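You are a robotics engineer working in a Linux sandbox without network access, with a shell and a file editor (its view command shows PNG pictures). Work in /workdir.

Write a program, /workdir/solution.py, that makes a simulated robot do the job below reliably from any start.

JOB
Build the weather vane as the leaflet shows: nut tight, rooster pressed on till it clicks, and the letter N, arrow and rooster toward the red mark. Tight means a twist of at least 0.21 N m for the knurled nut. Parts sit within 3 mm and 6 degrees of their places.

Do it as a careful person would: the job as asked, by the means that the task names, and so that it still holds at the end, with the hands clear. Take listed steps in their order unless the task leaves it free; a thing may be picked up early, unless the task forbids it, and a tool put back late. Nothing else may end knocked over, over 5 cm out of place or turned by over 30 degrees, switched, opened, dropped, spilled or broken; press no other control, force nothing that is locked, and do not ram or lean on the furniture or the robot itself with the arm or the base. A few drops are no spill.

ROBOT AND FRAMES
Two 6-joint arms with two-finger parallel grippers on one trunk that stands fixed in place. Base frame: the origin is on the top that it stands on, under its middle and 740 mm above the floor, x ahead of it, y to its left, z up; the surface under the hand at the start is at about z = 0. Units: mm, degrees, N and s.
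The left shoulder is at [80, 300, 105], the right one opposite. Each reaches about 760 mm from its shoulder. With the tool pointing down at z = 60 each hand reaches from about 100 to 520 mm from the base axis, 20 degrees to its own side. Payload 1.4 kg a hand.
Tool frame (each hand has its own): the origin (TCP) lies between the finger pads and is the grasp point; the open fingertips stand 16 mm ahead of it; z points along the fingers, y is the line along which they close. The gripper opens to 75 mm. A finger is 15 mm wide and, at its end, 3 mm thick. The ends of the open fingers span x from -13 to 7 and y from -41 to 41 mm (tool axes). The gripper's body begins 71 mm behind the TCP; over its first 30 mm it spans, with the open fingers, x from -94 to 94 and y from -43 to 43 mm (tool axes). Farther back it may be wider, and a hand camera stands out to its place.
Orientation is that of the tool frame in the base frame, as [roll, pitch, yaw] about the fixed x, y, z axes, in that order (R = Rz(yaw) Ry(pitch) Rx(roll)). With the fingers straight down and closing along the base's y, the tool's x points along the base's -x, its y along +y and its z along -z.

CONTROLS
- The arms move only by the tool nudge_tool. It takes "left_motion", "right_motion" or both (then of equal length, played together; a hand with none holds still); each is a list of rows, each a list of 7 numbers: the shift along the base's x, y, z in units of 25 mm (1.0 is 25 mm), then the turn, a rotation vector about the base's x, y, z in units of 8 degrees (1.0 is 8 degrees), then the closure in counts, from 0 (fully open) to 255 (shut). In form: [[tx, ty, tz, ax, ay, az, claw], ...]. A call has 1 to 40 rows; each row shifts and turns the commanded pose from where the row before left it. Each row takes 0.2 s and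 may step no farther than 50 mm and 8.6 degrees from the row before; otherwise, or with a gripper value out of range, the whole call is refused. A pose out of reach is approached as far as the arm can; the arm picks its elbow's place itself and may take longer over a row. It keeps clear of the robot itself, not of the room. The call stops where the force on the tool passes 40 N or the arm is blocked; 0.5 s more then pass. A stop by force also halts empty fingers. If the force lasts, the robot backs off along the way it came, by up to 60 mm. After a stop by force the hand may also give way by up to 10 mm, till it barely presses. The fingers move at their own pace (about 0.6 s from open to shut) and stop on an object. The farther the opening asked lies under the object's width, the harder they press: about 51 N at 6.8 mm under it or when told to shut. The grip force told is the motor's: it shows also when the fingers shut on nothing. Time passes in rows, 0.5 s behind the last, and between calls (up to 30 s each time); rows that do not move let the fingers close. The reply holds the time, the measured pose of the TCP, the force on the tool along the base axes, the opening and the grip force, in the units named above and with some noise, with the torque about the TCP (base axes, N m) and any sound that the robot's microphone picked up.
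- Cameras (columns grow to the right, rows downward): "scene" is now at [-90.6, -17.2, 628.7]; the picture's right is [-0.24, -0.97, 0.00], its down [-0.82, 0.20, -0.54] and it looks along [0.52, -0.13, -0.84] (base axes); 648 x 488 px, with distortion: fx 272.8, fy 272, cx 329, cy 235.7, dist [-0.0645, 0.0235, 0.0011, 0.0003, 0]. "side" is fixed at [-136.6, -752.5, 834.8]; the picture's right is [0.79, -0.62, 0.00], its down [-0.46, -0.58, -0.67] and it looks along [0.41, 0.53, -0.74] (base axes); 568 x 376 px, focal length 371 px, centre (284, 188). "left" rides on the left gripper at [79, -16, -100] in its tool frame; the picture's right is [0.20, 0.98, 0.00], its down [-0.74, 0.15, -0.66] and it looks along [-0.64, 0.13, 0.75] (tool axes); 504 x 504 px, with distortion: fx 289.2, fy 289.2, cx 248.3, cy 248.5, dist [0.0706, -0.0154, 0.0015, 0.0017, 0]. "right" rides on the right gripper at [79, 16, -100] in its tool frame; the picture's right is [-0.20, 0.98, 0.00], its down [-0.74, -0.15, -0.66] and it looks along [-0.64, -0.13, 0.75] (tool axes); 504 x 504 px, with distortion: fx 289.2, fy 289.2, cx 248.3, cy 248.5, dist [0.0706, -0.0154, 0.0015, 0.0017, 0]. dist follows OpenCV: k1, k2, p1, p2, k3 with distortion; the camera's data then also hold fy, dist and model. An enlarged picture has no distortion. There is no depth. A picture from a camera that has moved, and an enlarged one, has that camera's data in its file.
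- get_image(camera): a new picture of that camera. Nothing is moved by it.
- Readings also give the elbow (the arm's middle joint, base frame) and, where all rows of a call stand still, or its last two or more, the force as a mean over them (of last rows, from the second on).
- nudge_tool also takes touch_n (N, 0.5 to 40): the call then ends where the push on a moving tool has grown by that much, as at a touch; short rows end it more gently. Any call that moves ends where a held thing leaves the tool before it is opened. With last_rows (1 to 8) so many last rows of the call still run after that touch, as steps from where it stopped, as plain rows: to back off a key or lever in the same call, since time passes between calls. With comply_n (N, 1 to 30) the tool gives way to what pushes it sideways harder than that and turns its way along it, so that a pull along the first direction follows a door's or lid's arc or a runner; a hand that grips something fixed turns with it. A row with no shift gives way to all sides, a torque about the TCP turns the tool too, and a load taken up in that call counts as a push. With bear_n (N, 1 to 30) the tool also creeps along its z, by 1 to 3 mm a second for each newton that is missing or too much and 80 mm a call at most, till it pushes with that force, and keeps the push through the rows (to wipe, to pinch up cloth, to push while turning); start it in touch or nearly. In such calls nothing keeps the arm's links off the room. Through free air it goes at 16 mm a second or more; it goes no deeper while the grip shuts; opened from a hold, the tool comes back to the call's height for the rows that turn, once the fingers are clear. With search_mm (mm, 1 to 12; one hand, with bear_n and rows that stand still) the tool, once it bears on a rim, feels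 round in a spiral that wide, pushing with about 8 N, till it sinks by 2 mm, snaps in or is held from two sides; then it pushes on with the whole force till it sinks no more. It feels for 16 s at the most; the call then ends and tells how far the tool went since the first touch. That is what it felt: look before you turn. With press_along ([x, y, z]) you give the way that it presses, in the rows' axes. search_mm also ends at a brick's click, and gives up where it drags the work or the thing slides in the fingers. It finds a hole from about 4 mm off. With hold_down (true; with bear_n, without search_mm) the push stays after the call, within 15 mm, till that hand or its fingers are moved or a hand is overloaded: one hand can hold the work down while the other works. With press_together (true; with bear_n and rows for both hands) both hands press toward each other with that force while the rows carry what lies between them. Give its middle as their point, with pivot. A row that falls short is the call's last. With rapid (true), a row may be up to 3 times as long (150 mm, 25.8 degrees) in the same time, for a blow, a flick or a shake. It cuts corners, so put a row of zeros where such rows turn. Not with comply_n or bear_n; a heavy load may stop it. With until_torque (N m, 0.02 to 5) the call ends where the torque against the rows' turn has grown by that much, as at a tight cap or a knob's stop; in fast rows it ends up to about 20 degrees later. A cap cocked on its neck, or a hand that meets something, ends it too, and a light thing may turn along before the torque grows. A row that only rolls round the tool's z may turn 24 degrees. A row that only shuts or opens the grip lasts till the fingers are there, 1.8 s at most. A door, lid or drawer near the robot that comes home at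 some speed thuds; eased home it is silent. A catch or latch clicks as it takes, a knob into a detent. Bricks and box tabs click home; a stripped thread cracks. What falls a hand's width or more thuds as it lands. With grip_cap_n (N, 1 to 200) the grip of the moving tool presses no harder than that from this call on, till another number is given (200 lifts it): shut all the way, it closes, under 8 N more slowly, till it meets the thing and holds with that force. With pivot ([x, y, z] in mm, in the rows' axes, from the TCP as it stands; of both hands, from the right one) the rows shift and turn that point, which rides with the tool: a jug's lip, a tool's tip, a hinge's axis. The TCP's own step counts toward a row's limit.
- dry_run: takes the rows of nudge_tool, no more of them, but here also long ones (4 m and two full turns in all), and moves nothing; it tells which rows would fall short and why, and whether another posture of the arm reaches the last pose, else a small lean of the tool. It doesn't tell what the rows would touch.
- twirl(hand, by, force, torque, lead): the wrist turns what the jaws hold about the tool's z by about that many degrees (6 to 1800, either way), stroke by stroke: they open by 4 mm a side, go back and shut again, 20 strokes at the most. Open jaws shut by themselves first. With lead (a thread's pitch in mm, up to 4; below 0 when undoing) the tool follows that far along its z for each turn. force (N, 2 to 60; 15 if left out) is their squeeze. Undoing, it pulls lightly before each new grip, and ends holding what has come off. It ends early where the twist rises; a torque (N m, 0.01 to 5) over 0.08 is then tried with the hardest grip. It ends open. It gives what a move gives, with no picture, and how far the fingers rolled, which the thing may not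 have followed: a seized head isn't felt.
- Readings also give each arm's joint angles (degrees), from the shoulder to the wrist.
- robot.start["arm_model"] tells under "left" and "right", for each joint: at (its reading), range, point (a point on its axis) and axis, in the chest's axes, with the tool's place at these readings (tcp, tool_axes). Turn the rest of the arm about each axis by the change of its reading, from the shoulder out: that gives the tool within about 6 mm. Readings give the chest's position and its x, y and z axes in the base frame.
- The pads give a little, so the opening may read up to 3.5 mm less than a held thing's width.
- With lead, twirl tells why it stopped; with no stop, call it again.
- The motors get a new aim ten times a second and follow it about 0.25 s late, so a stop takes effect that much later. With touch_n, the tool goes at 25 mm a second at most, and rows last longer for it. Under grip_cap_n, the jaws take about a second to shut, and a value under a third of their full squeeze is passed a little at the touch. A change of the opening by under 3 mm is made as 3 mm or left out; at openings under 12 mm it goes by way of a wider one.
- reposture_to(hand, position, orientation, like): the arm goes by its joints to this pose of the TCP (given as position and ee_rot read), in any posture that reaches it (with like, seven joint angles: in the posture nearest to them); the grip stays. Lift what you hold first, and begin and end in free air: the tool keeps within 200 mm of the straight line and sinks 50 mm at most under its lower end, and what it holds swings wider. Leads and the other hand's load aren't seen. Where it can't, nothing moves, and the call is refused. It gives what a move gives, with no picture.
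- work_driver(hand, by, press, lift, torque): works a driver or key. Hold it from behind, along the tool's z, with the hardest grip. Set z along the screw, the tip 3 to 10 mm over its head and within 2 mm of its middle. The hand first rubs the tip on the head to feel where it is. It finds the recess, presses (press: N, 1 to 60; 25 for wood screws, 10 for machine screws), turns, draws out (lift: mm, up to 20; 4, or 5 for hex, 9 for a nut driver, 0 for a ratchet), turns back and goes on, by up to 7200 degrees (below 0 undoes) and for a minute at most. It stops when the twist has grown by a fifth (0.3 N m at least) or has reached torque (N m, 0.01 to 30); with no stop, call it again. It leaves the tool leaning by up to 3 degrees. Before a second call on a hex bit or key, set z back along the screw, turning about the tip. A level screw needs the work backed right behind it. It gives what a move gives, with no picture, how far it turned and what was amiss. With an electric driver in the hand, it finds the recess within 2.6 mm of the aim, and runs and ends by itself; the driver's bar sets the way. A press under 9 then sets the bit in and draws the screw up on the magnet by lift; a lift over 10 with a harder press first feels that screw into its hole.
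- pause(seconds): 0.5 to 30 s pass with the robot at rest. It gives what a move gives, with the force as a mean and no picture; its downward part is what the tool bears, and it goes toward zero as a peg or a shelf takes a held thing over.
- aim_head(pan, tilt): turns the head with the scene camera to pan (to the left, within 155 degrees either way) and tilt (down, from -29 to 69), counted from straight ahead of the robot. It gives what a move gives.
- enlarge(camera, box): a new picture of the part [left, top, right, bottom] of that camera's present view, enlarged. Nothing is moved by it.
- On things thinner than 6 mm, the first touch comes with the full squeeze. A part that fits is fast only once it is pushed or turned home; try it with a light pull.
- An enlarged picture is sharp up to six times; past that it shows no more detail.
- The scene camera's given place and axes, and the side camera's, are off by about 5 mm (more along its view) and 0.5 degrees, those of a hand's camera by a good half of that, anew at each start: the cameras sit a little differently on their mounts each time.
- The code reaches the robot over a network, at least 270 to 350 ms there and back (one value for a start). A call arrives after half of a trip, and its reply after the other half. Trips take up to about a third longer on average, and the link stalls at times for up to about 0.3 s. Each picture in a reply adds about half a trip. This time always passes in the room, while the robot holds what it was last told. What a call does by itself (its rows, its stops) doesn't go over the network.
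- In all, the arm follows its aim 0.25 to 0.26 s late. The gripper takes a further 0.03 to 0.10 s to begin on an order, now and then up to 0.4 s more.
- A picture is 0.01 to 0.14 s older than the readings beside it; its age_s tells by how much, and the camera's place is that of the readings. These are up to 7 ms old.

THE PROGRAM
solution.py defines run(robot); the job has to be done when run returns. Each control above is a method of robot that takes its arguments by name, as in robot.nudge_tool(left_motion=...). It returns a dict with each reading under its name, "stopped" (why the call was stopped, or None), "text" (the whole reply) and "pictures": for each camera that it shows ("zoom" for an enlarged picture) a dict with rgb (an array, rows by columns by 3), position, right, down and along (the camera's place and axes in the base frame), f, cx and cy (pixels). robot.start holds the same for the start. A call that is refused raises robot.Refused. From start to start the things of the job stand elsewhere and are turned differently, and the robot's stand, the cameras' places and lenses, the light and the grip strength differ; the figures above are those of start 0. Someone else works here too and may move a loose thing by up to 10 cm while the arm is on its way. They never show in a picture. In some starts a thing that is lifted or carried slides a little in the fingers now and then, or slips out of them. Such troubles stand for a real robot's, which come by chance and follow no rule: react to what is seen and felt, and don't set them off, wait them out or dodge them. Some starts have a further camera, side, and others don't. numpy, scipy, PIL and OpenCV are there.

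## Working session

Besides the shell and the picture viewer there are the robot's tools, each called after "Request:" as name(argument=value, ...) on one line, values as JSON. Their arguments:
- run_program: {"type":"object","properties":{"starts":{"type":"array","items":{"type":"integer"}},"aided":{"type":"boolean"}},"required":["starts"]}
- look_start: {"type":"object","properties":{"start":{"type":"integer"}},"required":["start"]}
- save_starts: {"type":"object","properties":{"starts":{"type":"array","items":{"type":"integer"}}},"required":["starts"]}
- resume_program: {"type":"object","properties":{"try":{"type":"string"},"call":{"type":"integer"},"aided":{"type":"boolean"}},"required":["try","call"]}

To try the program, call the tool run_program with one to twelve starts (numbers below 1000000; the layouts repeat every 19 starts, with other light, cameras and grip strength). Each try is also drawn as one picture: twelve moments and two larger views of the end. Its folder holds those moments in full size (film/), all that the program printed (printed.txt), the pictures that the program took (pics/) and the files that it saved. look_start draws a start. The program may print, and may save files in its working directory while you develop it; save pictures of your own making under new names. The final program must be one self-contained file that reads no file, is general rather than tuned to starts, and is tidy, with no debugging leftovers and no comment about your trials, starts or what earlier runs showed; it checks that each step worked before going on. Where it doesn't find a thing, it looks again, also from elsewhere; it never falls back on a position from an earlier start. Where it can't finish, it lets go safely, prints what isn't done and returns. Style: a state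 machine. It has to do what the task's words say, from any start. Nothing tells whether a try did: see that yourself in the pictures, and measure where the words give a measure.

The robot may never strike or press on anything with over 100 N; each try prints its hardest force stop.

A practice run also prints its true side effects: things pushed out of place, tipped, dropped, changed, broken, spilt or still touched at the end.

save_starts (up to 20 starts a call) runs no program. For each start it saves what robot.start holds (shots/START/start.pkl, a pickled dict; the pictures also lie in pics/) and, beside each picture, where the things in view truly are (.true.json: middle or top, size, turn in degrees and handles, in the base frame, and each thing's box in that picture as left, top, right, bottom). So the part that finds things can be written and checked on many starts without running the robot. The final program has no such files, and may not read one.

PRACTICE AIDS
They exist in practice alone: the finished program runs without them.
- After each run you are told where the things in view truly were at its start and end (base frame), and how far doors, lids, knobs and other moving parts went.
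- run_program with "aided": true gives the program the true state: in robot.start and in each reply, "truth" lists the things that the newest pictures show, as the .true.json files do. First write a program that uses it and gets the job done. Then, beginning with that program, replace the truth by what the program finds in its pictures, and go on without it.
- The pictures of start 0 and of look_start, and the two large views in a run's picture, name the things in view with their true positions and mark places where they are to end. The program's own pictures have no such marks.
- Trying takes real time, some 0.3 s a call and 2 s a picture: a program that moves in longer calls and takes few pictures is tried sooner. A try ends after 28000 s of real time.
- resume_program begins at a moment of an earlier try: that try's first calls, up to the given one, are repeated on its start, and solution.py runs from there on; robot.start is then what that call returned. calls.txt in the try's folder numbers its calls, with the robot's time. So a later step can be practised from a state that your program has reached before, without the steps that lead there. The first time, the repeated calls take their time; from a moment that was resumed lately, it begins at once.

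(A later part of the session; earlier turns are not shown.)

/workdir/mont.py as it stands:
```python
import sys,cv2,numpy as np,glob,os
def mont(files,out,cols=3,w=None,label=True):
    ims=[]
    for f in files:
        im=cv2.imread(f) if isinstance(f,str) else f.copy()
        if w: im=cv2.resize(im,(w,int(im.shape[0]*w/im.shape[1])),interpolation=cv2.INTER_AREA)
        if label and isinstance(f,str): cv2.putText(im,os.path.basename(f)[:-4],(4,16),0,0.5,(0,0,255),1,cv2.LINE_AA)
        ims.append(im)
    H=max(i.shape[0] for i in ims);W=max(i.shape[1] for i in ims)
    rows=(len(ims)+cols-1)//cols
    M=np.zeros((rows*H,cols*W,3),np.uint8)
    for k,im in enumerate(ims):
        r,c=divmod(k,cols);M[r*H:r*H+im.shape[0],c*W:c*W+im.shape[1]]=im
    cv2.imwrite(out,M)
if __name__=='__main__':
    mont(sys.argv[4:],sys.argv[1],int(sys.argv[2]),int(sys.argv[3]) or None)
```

```bash
cd /workdir; grep -E "HEADING cross|SEAT --|SEAT (arrow|rooster)|^== (tighten|point|review|finish)" runs/051_start171/log.txt | cut -c1-150 | tail -22; echo; grep -E "@" runs/051_start164/log.txt | grep -E "arrow" | cut -c1-130 | head -30
```

```text
== review N call 301 t545 real1139
== review W call 332 t600 real1276
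== review E call 409 t706 real1561
== review small ball call 455 t796 real1804
== tighten nut call 514 t921 real2048
HEADING cross -7.1 call 624
HEADING cross -2.3 call 631
HEADING cross -1.4 call 637
HEADING cross -0.7 call 643
SEAT -- mast 3.7 cross 0.0 base [ 342.6 -100.6 0. ] -90.0
== review nut call 647 t1229 real3042
SEAT arrow [ 0.16 -0.02 -1.29 -0.17 -0.16 105.42] mast 3.0 cross -1.0 arrow 108.4
== review arrow call 682 t1295 real3183
SEAT rooster [ 0.03 0.11 -0.36 0.02 -0.24 0.24] mast 1.6 cross -2.3 arrow -39.6
== point rooster call 740 t1421 real3475
== finish rooster call 748 t1440 real3511
SEAT -- mast 1.4 cross -2.4 arrow -0.3 base [ 342.5 -100.5 -0. ] -89.9
== review rooster call 752 t1451 real3528
== finish rooster call 752 t1451 real3528
SEAT -- mast 1.6 cross -2.1 arrow 0.2 base [ 342.6 -100.6 -0. ] -89.9
== finish - call 764 t1467 real3552
SEAT -- mast 1.6 cross -2.2 arrow 0.1 base [339.7 -99.9 -0. ] -89.8

 @8 arrow found 0.41 n544 off[-13.5 -17.6 10.5 1.5 -7.9 5.1] sd[8.8 7.5 5.8 3.2 3.4 3.8] cpu0.2
 @9 arrow found 0.60 n730 off[ -6. -17.7 9.8 5. -0.3 3.8] sd[8.8 7.5 5.8 3.2 3.4 3.8] cpu0.2
 @10 arrow found 0.58 n732 off[ 7. 13.4 -10.1 5.5 -1.9 1.3] sd[8.8 7.5 5.8 3.2 3.4 3.8] cpu0.2
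 @16 arrow found 0.25 n563 off[-9.5 0. -1.8 -6.2 -7.7 5.2] sd[8.8 7.5 5.5 3.2 3.4 3.8] cpu0.2
 @17 arrow found 0.44 n729 off[-12.6 -5.6 1.9 2.1 -2.9 5.2] sd[8.8 7.6 5.5 3.2 3.4 3.8] cpu0.3
 @18 arrow found 0.45 n711 off[23.2 3.9 -7.3 2.3 -3.5 5.6] sd[8.8 7.7 5.6 3.2 3.4 3.8] cpu0.2
 @21 arrow found 0.43 n541 off[ 11.8 -21.9 14.3 0.8 -1.5 0.9] sd[8.5 7.3 5.7 3.2 3.4 3.8] cpu0.2
 @22 arrow found 0.53 n600 off[ 12.4 -15. 11.7 5. 2.6 0.8] sd[8.5 7.3 5.7 3.2 3.4 3.8] cpu0.2
 @23 arrow found 0.25 n626 off[-25.9 -11.6 7.6 0.2 -0.5 -10.4] sd[8.7 7.4 5.4 3.2 3.4 3.8] cpu0.2
 @28 arrow found 0.41 n544 off[-12.4 -17.9 11.1 1.9 -7.5 4.7] sd[8.5 7.3 5.6 3.2 3.4 3.8] cpu0.2
 @29 arrow found 0.60 n735 off[ -4.2 -15.8 7.9 5.4 -0.6 3.8] sd[8.5 7.3 5.6 3.2 3.4 3.8] cpu0.3
 @30 arrow found 0.37 n682 off[ 2.3 12.3 -2.9 5.5 1.7 5.7] sd[8.7 7.3 5.4 3.2 3.4 3.8] cpu0.2
 @34 arrow found 0.25 n647 off[ 0.4 3.3 -3.7 -7.5 -2.8 1.8] sd[8.7 7.5 5.5 3.2 3.4 3.8] cpu0.2
 @35 arrow found 0.48 n733 off[-13.5 -8.5 0.1 2.2 -3.4 5.6] sd[8.7 7.6 5.5 3.2 3.4 3.8] cpu0.2
 @36 arrow found 0.25 n519 off[-3.2 1.6 0. -3.9 0.5 -0.6] sd[8.5 7.2 5.7 3.2 3.4 3.8] cpu0.2
 @39 arrow found 0.37 n557 off[-1.2 -1.3 0.8 1.2 -2.3 1.4] sd[8.4 7.2 5.6 3.2 3.4 3.8] cpu0.2
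 @40 arrow found 0.34 n510 off[ 4. 0.9 0.3 1.5 3.2 -2.1] sd[8.6 7.3 5.4 3.2 3.4 3.8] cpu0.2
 @41 arrow found 0.55 n608 off[ 11.8 -16. 10.1 5.7 2.9 0.6] sd[8.4 7.2 5.7 3.2 3.4 3.8] cpu0.2
 @44 arrow found 0.22 n561 off[-14.1 -10.1 -1.6 3.2 -5.3 17.9] sd[24.1 25.4 16.6 4.4 4.8 4.3] cpu0.4
 @45 arrow found 0.15 n633 off[34.5 14. -5.9 -8.6 3.1 6. ] sd[23.1 23.7 16.9 4.4 4.8 4.3] cpu0.6
 @46 arrow found 0.40 n289 off[-16. -8.5 33.7 7.9 -4.2 -12.2] sd[41.6 44.4 15.9 4.4 4.8 4.3] cpu0.3
 @51 arrow found 0.41 n563 off[-12.1 -18.2 10.2 1.7 -7.1 4.4] sd[8.5 7.3 5.6 3.2 3.4 3.8] cpu0.2
 @52 arrow found 0.59 n733 off[ -6.2 -17.3 13.2 4. 0. 3.2] sd[8.5 7.3 5.6 3.2 3.4 3.8] cpu0.2
 @53 arrow found 0.29 n345 off[-18.5 1. 1. -4.2 1.5 -12.2] sd[9.1 8.2 6.5 3.2 3.4 3.8] cpu0.2
 @56 arrow found 0.25 n649 off[ 0.7 2.6 -4.3 -7.2 -2.9 1.7] sd[8.7 7.5 5.5 3.2 3.4 3.8] cpu0.3
 @57 arrow found 0.45 n732 off[-1.1 -2.4 0.8 2.1 -2.8 5.1] sd[8.7 7.6 5.5 3.2 3.4 3.8] cpu0.2
 @58 arrow found 0.22 n681 off[-6.3 2. -0.6 -5. 0.8 1.4] sd[8.7 7.5 5.4 3.2 3.4 3.8] cpu0.2
 @61 arrow found 0.43 n548 off[ 9.9 -20.6 13. -0.1 -3.7 -1.3] sd[8.4 7.2 5.6 3.2 3.4 3.8] cpu0.2
 @62 arrow found 0.31 n533 off[ 3.6 0.4 -0.9 0.8 2.6 -1.7] sd[8.6 7.3 5.4 3.2 3.4 3.8] cpu0.2
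 @63 arrow found 0.54 n607 off[ 9.2 -8.2 5.7 5.7 2.8 0.6] sd[8.4 7.2 5.7 3.2 3.4 3.8] cpu0.2
```

```bash
cd /workdir && cat src/s32_detect.py
```

```text
# ---------------------------------------------------------------- searching a picture by colours

def probes(colour, weight, points, frame=np.eye(4)):
    """Points of a thing that should show a colour or, with a negative weight, should not."""
    points = carry(frame, np.reshape(points, (-1, 3)))
    return np.c_[points, np.full(len(points), colour), np.full(len(points), weight / len(points))]


def circle(radius, z, count=8, start=0):
    return rz(start + np.arange(count) * 360 / count)[..., 0] * radius + z * UP


def grid(*axes):
    return np.stack(np.meshgrid(*axes, indexing="ij"), -1).reshape(-1, len(axes)).astype(float)


class Pattern:
    """How a thing on the table is known by its colours: one point that must match, the turns to try, more points."""

    def __init__(self, colour, point, turns, spacing, *more):
        self.colour, self.point, self.turns, self.spacing, self.probes = colour, np.array(point), turns, spacing, np.vstack(more)


def round_pattern(colour, radius, z, clear):
    return Pattern(colour, (0, 0, z), [0], 2, probes(colour, 2, circle(0.65 * radius, z)),
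                   probes(colour, -1, circle(clear, z, 12)), probes(TABLE, 0.7, circle(clear + 5, z, 12)))


PATTERNS = {
    "base": Pattern(BLACK, (0, 0, 35), range(0, 360, 5), 4, probes(BLACK, 1, circle(27, 19)),
                    probes(RED, 1, [(47, 12, 14), (47, -12, 14), (68, 0, 14)]),
                    probes(WOOD, 2, grid((-76, -55, -25, 0, 25, 55, 76), (-58, 58), 14)),
                    probes(WOOD, -1, np.vstack([grid((-70, 0, 70), (-80, 80), 7), grid((-98, 98), (-50, 0, 50), 7)]))),
    "holder": Pattern(WOOD, (0, 0, 10), range(0, 360, 4), 6, probes(WOOD, 2, grid((-115, -60, 0, 60, 115), (-68, 0, 68), 10)),
                      probes(WOOD, -2, np.vstack([grid((-140, 140), (-50, 0, 50), 5), grid((-90, -30, 30, 90), -90, 5)]))),
    "can": Pattern(GREEN, (0, 0, 100), range(0, 360, 10), 15, probes(GREEN, 2, grid((-85, 0, 85), 0, (10, 70, 140))),
                   probes(GREEN, 1, grid((-40, 0, 40), (-60, 60), 10)), probes(TABLE, 2, grid((-110, -60, 0, 60, 110), -105, 0)),
                   probes(GREEN, 1, [(-150, 0, 85), (-190, 0, 120), (-230, 0, 165), (20, 0, 285), (130, 0, 150)]),
                   probes(GREEN, -1, [(150, 0, 10), (-150, 0, 10), (-110, 0, 240)])),
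    "leaflet": Pattern(WOOD, carry(SHEET, (-150, 212, 0)), range(-180, 0, 2), 5,
                       probes(WOOD, 3, [(-182, 218, 0), (-140, 215, 0), (82, 225, 0), (111, 258, 0), (31, 172, 0), (2, 141, 0),
                                        (102, 58, 0), (142, 58, 0), (102, 32, 0), (142, 32, 0), (-39, 20, 0)], SHEET),
                       probes(WOOD, -3, np.vstack([grid((-100, 30, 70, 180), 45, 0),
                                                   grid((-195, -110, -40, 45, 125), 240, 0)]), SHEET)),
    "stand": Pattern(WOOD, (0, 0, 10), range(0, 180, 15), 4, probes(WOOD, 2, grid((-27, 0, 27), (-22, 22), 10)),
                     probes(WOOD, -2, circle(56, 5)), probes(COPPER, -1, circle(15, 10)), probes(TABLE, 1, circle(60, 0))),
    "cross": Pattern(BLACK, (0, 0, 12), range(0, 90, 3), 3, probes(BLACK, 2, circle(85, 9, 4)),
                     probes(BLACK, 1, [circle(r, 4, 4) for r in (30, 50, 65)]),
                     probes(BLACK, -2, [circle(r, 4, 4, 45) for r in (45, 85)])),
    "arrow": Pattern(BLACK, (0, 0, 24), range(0, 360, 3), 3, probes(BLACK, 2, grid((-95, -75, -45, 40, 65, 98, 110), 0, 24)),
                     probes(BLACK, 1, grid((-108, -85, 0), 0, (11, 38))), probes(BLACK, -0.5, grid((75, 125), 0, (8, 41))),
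                     probes(BLACK, -2, grid((-100, -45, 45, 70, 125), (-30, 30), 24))),
    "large ball": round_pattern(COPPER, 30, 25, 42), "small ball": round_pattern(COPPER, 20, 16, 27),
    "sleeve": round_pattern(BLACK, 14, 12, 30), "nut": round_pattern(BRASS, 15, 7, 26)}
LOOKS = {"rooster": probes(COPPER, 1, [(-10, 0, 42), (5, 0, 36), (22, 0, 59), (-25, 0, 62)]),
         **{name: probes(BRASS, 0.5, grid(0, 0, (10, 29))) for name in LETTER_OUTLINES}}


def uncovered(view, eye, faces):
    """Which pixels show none of these faces; the nearest ones are the camera's own housing."""
    free = view.valid.copy()
    corners = carry(inverse(eye), faces)
    for triangle in view.project(corners[corners[..., 2].min(1) > 25]):
        cv2.fillConvexPoly(free, np.clip(triangle, -9999, 9999).astype(np.int32), 0)
    return free


def colour_maps(view, eye, free):
    """For each colour, how much each pixel speaks for (1) or against (-1) it; the table's colour counts as neutral."""
    def above(value, limit, soft):
        return np.clip((value - limit) / soft, -1, 1)

    spots = carry(inverse(eye), grid(np.arange(50, 600, 10), np.arange(-600, 500, 10), 0))
    spots = view.project(spots[spots[:, 2] > 20])
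    x, y = spots[view.shows(spots)].astype(int).T
    table = view.rgb[y, x][free[y, x] > 0]
    table = table if len(table) > 50 else view.rgb.reshape(-1, 3)
    bright = table[table.sum(1, dtype=int) >= np.percentile(table.sum(1, dtype=int), 30)]
    if (bright.max(1) < 250).mean() > 0.05:
        bright = bright[bright.max(1) < 250]
    tone = np.log((cv2.GaussianBlur(view.rgb.astype(np.float32), (0, 0), 0.6) + 8) / (np.median(bright, 0) + 8))
    light, red, yellow = tone.mean(-1), tone[..., 0] - tone[..., 1], tone[..., 1] - tone[..., 2]
    maps = np.zeros((TABLE + 1,) + free.shape, np.float32)
    maps[BLACK] = np.minimum(above(-light, 0.6, 0.25), above(-np.abs(red), -0.2, 0.08))
    maps[COPPER] = np.minimum(above(red, 0.23, 0.08), above(yellow, 0.15, 0.1))
    maps[BRASS] = np.minimum(above(yellow - np.maximum(red, 0), 0.2, 0.08), above(red, -0.2, 0.05))
    maps[WOOD] = np.minimum(above(red + yellow, 0.18, 0.1), above(red, 0.03, 0.05))
    maps[RED] = above(red - yellow, 0.28, 0.1)
    maps[GREEN] = np.minimum(above(-red, 0.25, 0.1), above(-light, 0.2, 0.2))
    maps[TABLE] = np.minimum(above(light, -0.5, 0.2), above(-np.hypot(red, yellow), -0.2, 0.06))
    maps[STEEL] = np.minimum(above(np.abs(light - cv2.blur(light, (15, 15))), 0.08, 0.04), maps[TABLE])
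    return maps


def read(view, eye, maps, points, colours):
    """What the colour maps say at these points."""
    seen = carry(inverse(eye), points)
    pixels = view.project(seen)
    inside = view.shows(pixels, 1) & (seen[..., 2] > 20)
    x, y = np.moveaxis(np.where(inside[..., None], pixels + 0.5, 0).astype(int), -1, 0)
    return maps[colours, y, x] * inside


def shoulder_distance(spots):
    return np.min([norm(spots - shoulder) for shoulder in SHOULDER.values()], 0)


def outside(solids, spots):
    return np.min([solid.distance(spots) for solid in solids], 0) > 5


def candidates(view, eye, maps, pattern, reach, more=(), count=3):
    """The best places on the table for a pattern, with more probes if any, as (score, pose); a full match scores 1."""
    spots = grid(range(-100, 950, pattern.spacing), range(-950, 950, pattern.spacing), pattern.point[2])
    spots = spots[(read(view, eye, maps, spots, pattern.colour) > 0.1) & (shoulder_distance(spots) < reach)]
    spots = spots[outside(STAND, spots)]
    if not len(spots):
        return []
    points, colours, weights = np.split(np.vstack([pattern.probes, *more]), (3, 4), 1)
    scores = np.array([read(view, eye, maps, spots[:, None] + (points - pattern.point) @ rz(turn).T, colours[:, 0].astype(int))
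                       @ weights[:, 0] for turn in pattern.turns]) / np.abs(weights).sum()
    found = []
    while len(found) < count and scores.max() > 0.25:
        best = np.argwhere(scores > scores.max() - 1e-3)
        turn, spot = best[len(best) // 2]
        rot = rz(pattern.turns[turn])
        found.append((float(scores[turn, spot]), pose(rot, spots[spot] - rot @ pattern.point)))
        scores[:, norm(spots - spots[spot]) < 35] = 0
    return found
```

```bash
cd /workdir && python3 mont.py v/a.png 3 560 runs/051_start164/ov/00{08,09,10,22,44,46}.jpg; ls runs/051_start164/pics | head -8 | tr '\n' ' '
```

```text
000_left.json 000_left.png 000_right.json 000_right.png 000_scene.json 000_scene.png 000_side.json 000_side.png 
```

View /workdir/v/a.png

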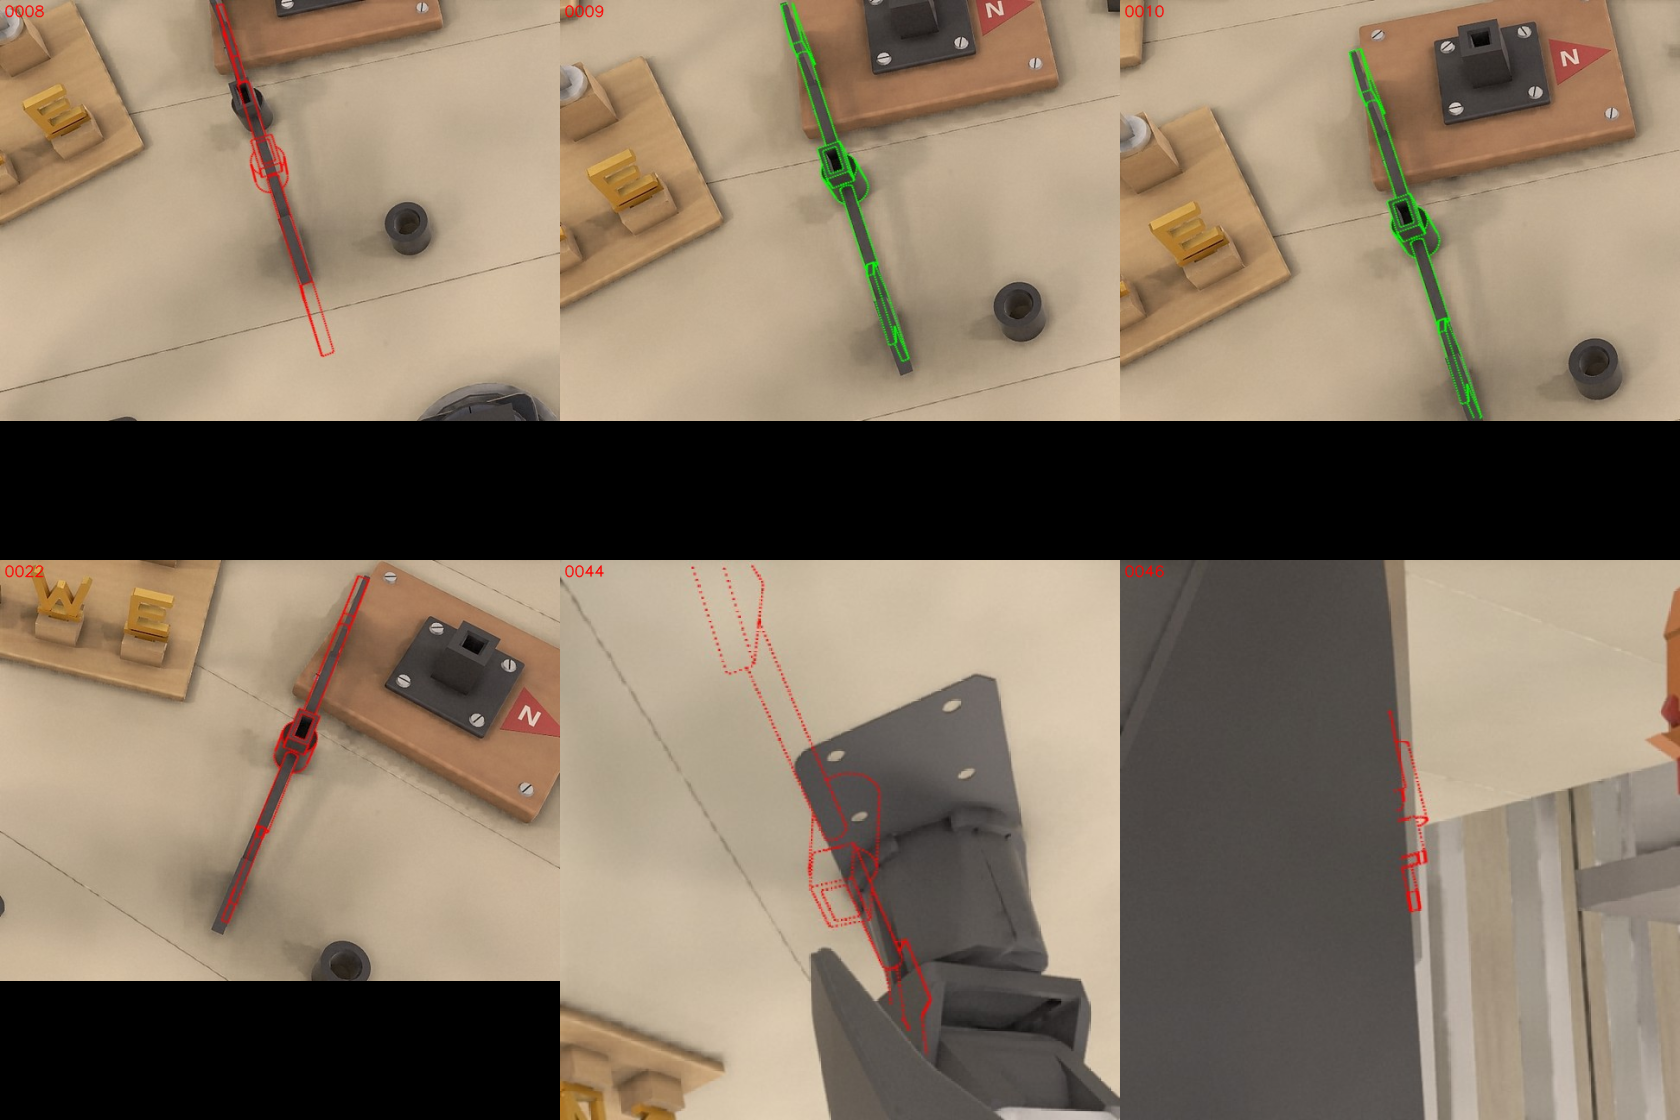

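```bash
cd /workdir && grep -E "@" runs/051_start164/log.txt | grep -E "arrow" | cut -c1-130 | tail -n +31 | awk '{print $1,$4,$5}' | tr '\n' ';'; python3 - <<'EOF'
import glob,json,subprocess
fs=[]
for f in sorted(glob.glob('/workdir/runs/051_start164/pics/*_left.json')+glob.glob('/workdir/runs/051_start164/pics/*_right.json')):
    fs.append(f[:-5]+'.png')
print(len(fs)); print([f[-14:] for f in fs])
EOF
cat src/s59_hunt.py
```

```text
@67 0.09 n613;@68 0.19 n648;@69 0.53 n398;@74 0.33 n562;@75 0.10 n453;@76 0.61 n728;@79 0.19 n609;@80 0.22 n579;@81 0.25 n665;@84 0.37 n545;@85 0.32 n538;@86 0.55 n606;@104 0.25 n569;@108 0.21 n552;@109 0.26 n544;@110 0.34 n441;@114 0.12 n645;@115 0.21 n607;@116 0.18 n365;@120 0.30 n441;@121 0.34 n323;@122 0.31 n556;@125 0.16 n646;@126 0.33 n555;@127 0.29 n600;@131 0.12 n476;@132 0.12 n636;@133 0.17 n571;@137 0.24 n547;@138 0.06 n636;@139 0.27 n483;@143 0.19 n505;@147 0.26 n585;@148 0.23 n490;@149 0.21 n491;@154 0.27 n476;@155 0.28 n492;@156 0.26 n463;@159 0.21 n559;@160 0.27 n584;@163 0.27 n447;25
['s/000_left.png', '/000_right.png', '/051_right.png', '/079_right.png', '/104_right.png', '/106_right.png', '/109_right.png', '/111_right.png', '/114_right.png', '/116_right.png', '/119_right.png', '/121_right.png', 's/126_left.png', '/134_right.png', 's/141_left.png', 's/146_left.png', '/153_right.png', 's/160_left.png', '/167_right.png', 's/172_left.png', 's/177_left.png', 's/179_left.png', 's/185_left.png', 's/189_left.png', 's/193_left.png']
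# ---------------------------------------------------------------- finding a part that has fallen or been moved

GROUNDS = ("base", "holder", "stand")  # flat things on which a part may come to lie
LYING = np.array([2, 2, 3, 3, 3, 3])


def grounds_at(rig, points):
    """The base or the holder, if these points are on it or next to it."""
    return [thing for thing in map(rig.things.get, GROUNDS[:2]) if thing.solids()[0].distance(points).min() < 25]


def open_pixels(rig, view, eye):
    """Which pixels of a picture may show a lost part."""
    return uncovered(view, eye, rig.faces(*(rig.things[name] for name in GROUNDS)))


def blots(rig, camera, part, near, tried):
    """Places within reach where a picture shows the part's colour and nothing is known to be, each with its worth."""
    view, eye, base = rig.picture(camera), camera.pose(), SHAPES["base"].faces
    alike = base if part.colour == COPPER else base[base[..., 2].max(1) > 15]
    free = open_pixels(rig, view, eye) & uncovered(view, eye, carry(rig.things["base"].pose(), alike))
    free = cv2.erode(free, np.ones((5, 5), np.uint8))
    spots = grid(range(-100, 750, 4), range(-900, 900, 4), 12)
    maps, bare = colour_maps(view, eye, free), uncovered(view, eye, rig.faces())
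    shown = read(view, eye, (maps > 0) * free, spots, part.colour) * (shoulder_distance(spots) < REACH + 60)
    shown *= outside(STAND + rig.things["leaflet"].solids() + rig.things["can"].solids(), spots)
    density, off_table = (cv2.GaussianBlur(values.reshape(-1, 450).astype(np.float32), (0, 0), blur).ravel() for values, blur in
                          ((shown, part.size / 10), (read(view, eye, (maps < 0) * bare, spots, TABLE), 15)))
    worth = np.minimum(density * 4, 0.5) + density / 4 - norm((spots - near)[:, :2]) / 1000 - 2 * np.maximum(off_table - 0.25, 0)
    worth[density < 0.02] = -np.inf
    for spot in tried:
        worth[norm(spots - spot) < part.size + 10] -= 0.4
    while worth.max() > -1:
        close = norm(spots - spots[worth.argmax()]) < 1.5 * part.size + 15
        yield worth.max(), np.average(spots[close], 0, shown[close] + 1e-6)
        worth[close] = -np.inf


class Site:
    """Pictures of the place where a part seems to lie, sampled at the cells of a box so that many poses can be tried."""

    def __init__(self, part, spot):
        self.part, self.shape, self.sights = part, SHAPES[part.name], []
        self.cell, self.spot = np.clip(part.size / 11, 2, 4.5), np.r_[spot[:2], 0]
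        self.reach, self.rise = int((24 + 0.55 * part.size) / self.cell), int(32 / self.cell)
        self.points = self.shape.hull(3)
        self.middle = (self.points.min(0) + self.points.max(0)) / 2
        self.marks = self.middle + part.size * np.diag([not self.shape.round, not self.shape.round, 1])
        self.span = int(norm(self.points - self.middle).max() / self.cell) + 3
        self.extent = self.spot + circle(self.reach * self.cell + part.size, 15)
        self.sparse, stride = copy.copy(self.shape), len(self.shape.sharp) // 120 + 1
        self.sparse.sharp, self.sparse.smooth = self.shape.sharp[::stride], self.shape.smooth[::stride]

    def add(self, view, eye, faces, free):
        """Notes for each cell and each of twelve directions how much this picture looks like an edge of the part there."""
        side = np.arange(-self.reach - self.span, self.reach + self.span + 1)
        cells = grid(np.arange(-3, 2 * self.span + self.rise), side, side)[:, ::-1] * self.cell + self.spot
        wide = np.ones((2 * int(0.6 * self.cell * view.focal[0] / norm(eye[:3, 3] - self.spot)) + 1,) * 2, np.uint8)
        colour = cv2.dilate(colour_maps(view, eye, free)[self.part.colour], wide, iterations=2)
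        maps = [(cv2.dilate(response * free, wide) * (0.75 + 0.25 * colour) - 0.25) * free for response in view.responses(1)]
        volume = (read(view, eye, np.array(maps), cells, slice(None)) * 100).astype(np.int8).reshape(12, -1, len(side), len(side))
        windows = np.lib.stride_tricks.sliding_window_view(volume, (self.rise, *[2 * self.reach + 1] * 2), (1, 2, 3))
        self.sights.append((view, inverse(eye), carry(inverse(eye), faces), windows))

    def best_place(self, rot):
        """The score and the pose of the part's best place when it is turned like this."""
        where, total = pose(rot, self.spot - np.r_[(rot @ self.middle)[:2], (self.points @ rot[2]).min()]), 0
        for _, eye, _, windows in self.sights:
            points, normals, _, _ = self.sparse.outline_from(inverse(eye @ where)[:3, 3])
            x, y = (eye[:2, :3] @ rot) @ normals.T
            cells = np.round((carry(where, points) - self.spot) / self.cell).astype(int) + (self.span, self.span, 3)
            total += windows[(np.round(np.arctan2(y, x) / DEG / 15).astype(int) % 12, *cells.T[::-1])].sum(0, np.int16)
        z, y, x = np.unravel_index(total.argmax(), total.shape)
        return total.max(), shift(*np.array([x - self.reach, y - self.reach, z]) * self.cell) @ where

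    def guesses(self, random):
        """Likely poses, the best first: turns are drawn, mostly near the natural rests, and then near the best so far."""
        rests = np.array([rest[:3, :3] for rest in self.part.rests + [np.eye(4)]])
        rots, found = rz(random.uniform(0, 360, 1500)) @ rests[random.integers(len(rests), size=1500)], []
        spread = random.choice((3, 12, 25, 80), (1500, 1))
        for count, repeats, step in ((100, 7, 7), (40, 10, 3), (8, 0, 0)):
            rots = Rotation.from_rotvec(random.normal(size=(len(rots), 3)) * spread * DEG).as_matrix() @ rots
            ranked, found = sorted(found + [self.best_place(rot) for rot in rots], key=lambda entry: -entry[0]), []
            marks = np.zeros((0, 3, 3))
            for score, where in ranked:
                if len(found) < count and (norm(marks - carry(where, self.marks)).max(1) > 2.5 * self.cell).all():
                    found.append((score, where))
                    marks = np.vstack([marks, [carry(where, self.marks)]])
            rots, spread = np.repeat([where[:3, :3] for _, where in found], repeats, 0), step
        return [where for _, where in found]

    def fit(self, where):
        """The evidence for a pose in all the pictures, the share of its edges that are found, and the refined pose."""
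        covariance, matches = np.diag(np.square([self.cell] * 3 + [4, 4, 4])), []
        for view, eye, faces, _ in self.sights:
            turn = np.kron(np.eye(2), eye[:3, :3])
            mine, noise = turn @ covariance @ turn.T, np.diag(np.square([1, 1, 1, 0.5, 0.5, 0.5]))
            matches.append(match := Match(view, self.shape, eye @ where, mine + noise, faces))
            where = moved(where, turn.T @ mine @ np.linalg.solve(mine + noise, difference(match.pose, eye @ where)))
            gain = mine @ np.linalg.solve(np.eye(6) + match.information @ (mine + noise), match.information)
            covariance = turn.T @ (mine - gain @ mine) @ turn
        found, counts = np.array([(match.found, match.count) for match in matches]).T
        return (found - 0.5) @ counts, found @ counts / (counts.sum() + 10), where

    def best(self, random):
        """The share of edges found, and the pose, for the way of lying that has the most evidence."""
        return max((self.fit(where) for where in self.guesses(random)), key=lambda fit: fit[0])[1:]


def views_all_round(rig, site):
    """Cameras on a site from several sides; near a shoulder a hand can only look back at it, or the head has to."""
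    distance = 170 + site.part.size
    wishes = (0, 0, distance + 20), *grid((-55, 55), 20, distance), *grid((-70, 70), -35, distance)
    yield from close_views(rig, site.extent, *wishes)
    for arm in rig.arms.values():
        park(rig, arm)
    yield head_on(rig, site.spot)


def make_sure(rig, part, spot):
    """Looks closely from several sides at a spot; if the part lies there, its pose is known afterwards."""
    thing, site, found = rig.things[part.name], Site(part, spot), 0
    thing.forget()
    thing.suspect(shift(*spot) @ part.rests[0], 1)
    for camera in itertools.islice(views_all_round(rig, site), 3):
        view = rig.picture(camera, site.extent, 0)
        for ground in grounds_at(rig, site.extent):
            rig.observe(camera, view, ground, LOOSE.get(ground.name))
        site.add(view, camera.pose(), rig.faces(), open_pixels(rig, view, camera.pose()))
        if len(site.sights) > 1:
            found, where = site.best(rig.random)
            if found < 0.5:
                break
    if found > 0.6:
        thing.put(None, where, LYING)
        if look(rig, camera, {thing: None}, margin=20) or not rig.in_view(camera, thing):
            lies_flat(rig, part)
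            rig.fence.admit(where[:3, 3])
            return True
    thing.forget()
    return False


def lies_flat(rig, part):
    """A part that seems to lie on the table in one of its natural ways is taken to do so exactly."""
    thing = rig.things[part.name]
    where = thing.pose()
    if thing.points()[:, 2].min() < 3.5:
        ups = np.array([(rest @ symmetry)[2, :3] for rest in part.rests for symmetry in part.symmetries])
        up = where[:3, :3] @ ups[np.argmax(ups @ where[2, :3])]
        flat = up[2] > np.cos(3 * DEG) and not (thing.shape.sphere and abs(where[2, 2]) < 0.9)
        if flat:
            middle = thing.points().mean(0)
            where = shift(*middle) @ pose(from_rotvec(np.cross(up, UP) / DEG)) @ shift(*-middle) @ where
        where = shift(z=-carry(where, thing.shape.hull(2))[:, 2].min()) @ where
        rig.belief.learn(thing.pose, where, np.diag([0, 0, 4, flat, flat, 0]))


def hunt(rig, part, near, first):
    """Finds a part that was lost near a place, with the first cameras and then from ever more places."""
    tried, near = [], near * (1, 1, 0)
    rig.things[part.name].forget()
    for count, camera in enumerate(itertools.chain(first, view_from_above(rig, near + circle(90, 10)), all_views(rig, []))):
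        for worth, spot in [*itertools.islice(blots(rig, camera, part, near, tried), 2)]:
            if worth > 0.5 - count / 25:
                tried.append(spot)
                if make_sure(rig, part, spot):
                    return
    raise Trouble(f"the {part.name} is nowhere to be seen")
```

```bash
cd /workdir && ls && wc -l src/*.py && df -h /workdir | tail -1
```

```text
dev
kl.sh
last.sh
log.txt
mont.py
pics
runs
sh.sh
shots
solution.py
src
src_bak10
src_bak8
src_bak9
start0
v
    18 src/s00_head.py
   168 src/s10_geom.py
   239 src/s20_shape.py
   128 src/s25_parts.py
   236 src/s30_vision.py
   131 src/s32_detect.py
   226 src/s35_belief.py
   151 src/s40_plan.py
   210 src/s50_rig.py
   440 src/s55_grips.py
   163 src/s58_search.py
   171 src/s59_hunt.py
   246 src/s60_skills.py
   220 src/s65_turn.py
   283 src/s70_job.py
  3030 total
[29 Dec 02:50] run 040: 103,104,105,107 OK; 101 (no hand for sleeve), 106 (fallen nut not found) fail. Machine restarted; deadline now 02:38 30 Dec
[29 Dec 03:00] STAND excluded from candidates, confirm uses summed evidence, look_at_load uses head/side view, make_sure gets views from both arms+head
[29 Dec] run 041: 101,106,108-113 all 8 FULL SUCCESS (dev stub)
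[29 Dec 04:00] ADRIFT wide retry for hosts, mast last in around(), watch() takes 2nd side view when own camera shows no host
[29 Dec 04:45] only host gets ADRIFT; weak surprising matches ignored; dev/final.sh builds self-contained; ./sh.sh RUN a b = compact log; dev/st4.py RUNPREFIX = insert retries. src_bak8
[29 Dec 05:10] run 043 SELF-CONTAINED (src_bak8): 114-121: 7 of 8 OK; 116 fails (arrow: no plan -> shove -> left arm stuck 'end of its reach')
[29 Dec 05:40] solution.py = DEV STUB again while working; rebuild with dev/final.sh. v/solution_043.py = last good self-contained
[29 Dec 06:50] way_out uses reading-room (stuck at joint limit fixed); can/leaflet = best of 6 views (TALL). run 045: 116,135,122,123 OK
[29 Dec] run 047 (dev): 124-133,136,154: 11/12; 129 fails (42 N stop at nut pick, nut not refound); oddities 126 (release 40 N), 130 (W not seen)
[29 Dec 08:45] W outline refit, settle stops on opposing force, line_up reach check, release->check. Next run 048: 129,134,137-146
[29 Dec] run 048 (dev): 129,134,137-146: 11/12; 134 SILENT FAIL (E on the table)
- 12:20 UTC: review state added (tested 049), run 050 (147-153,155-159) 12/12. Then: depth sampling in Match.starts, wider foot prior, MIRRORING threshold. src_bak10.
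/dev/vda        252G   16G   66G  19% /
```

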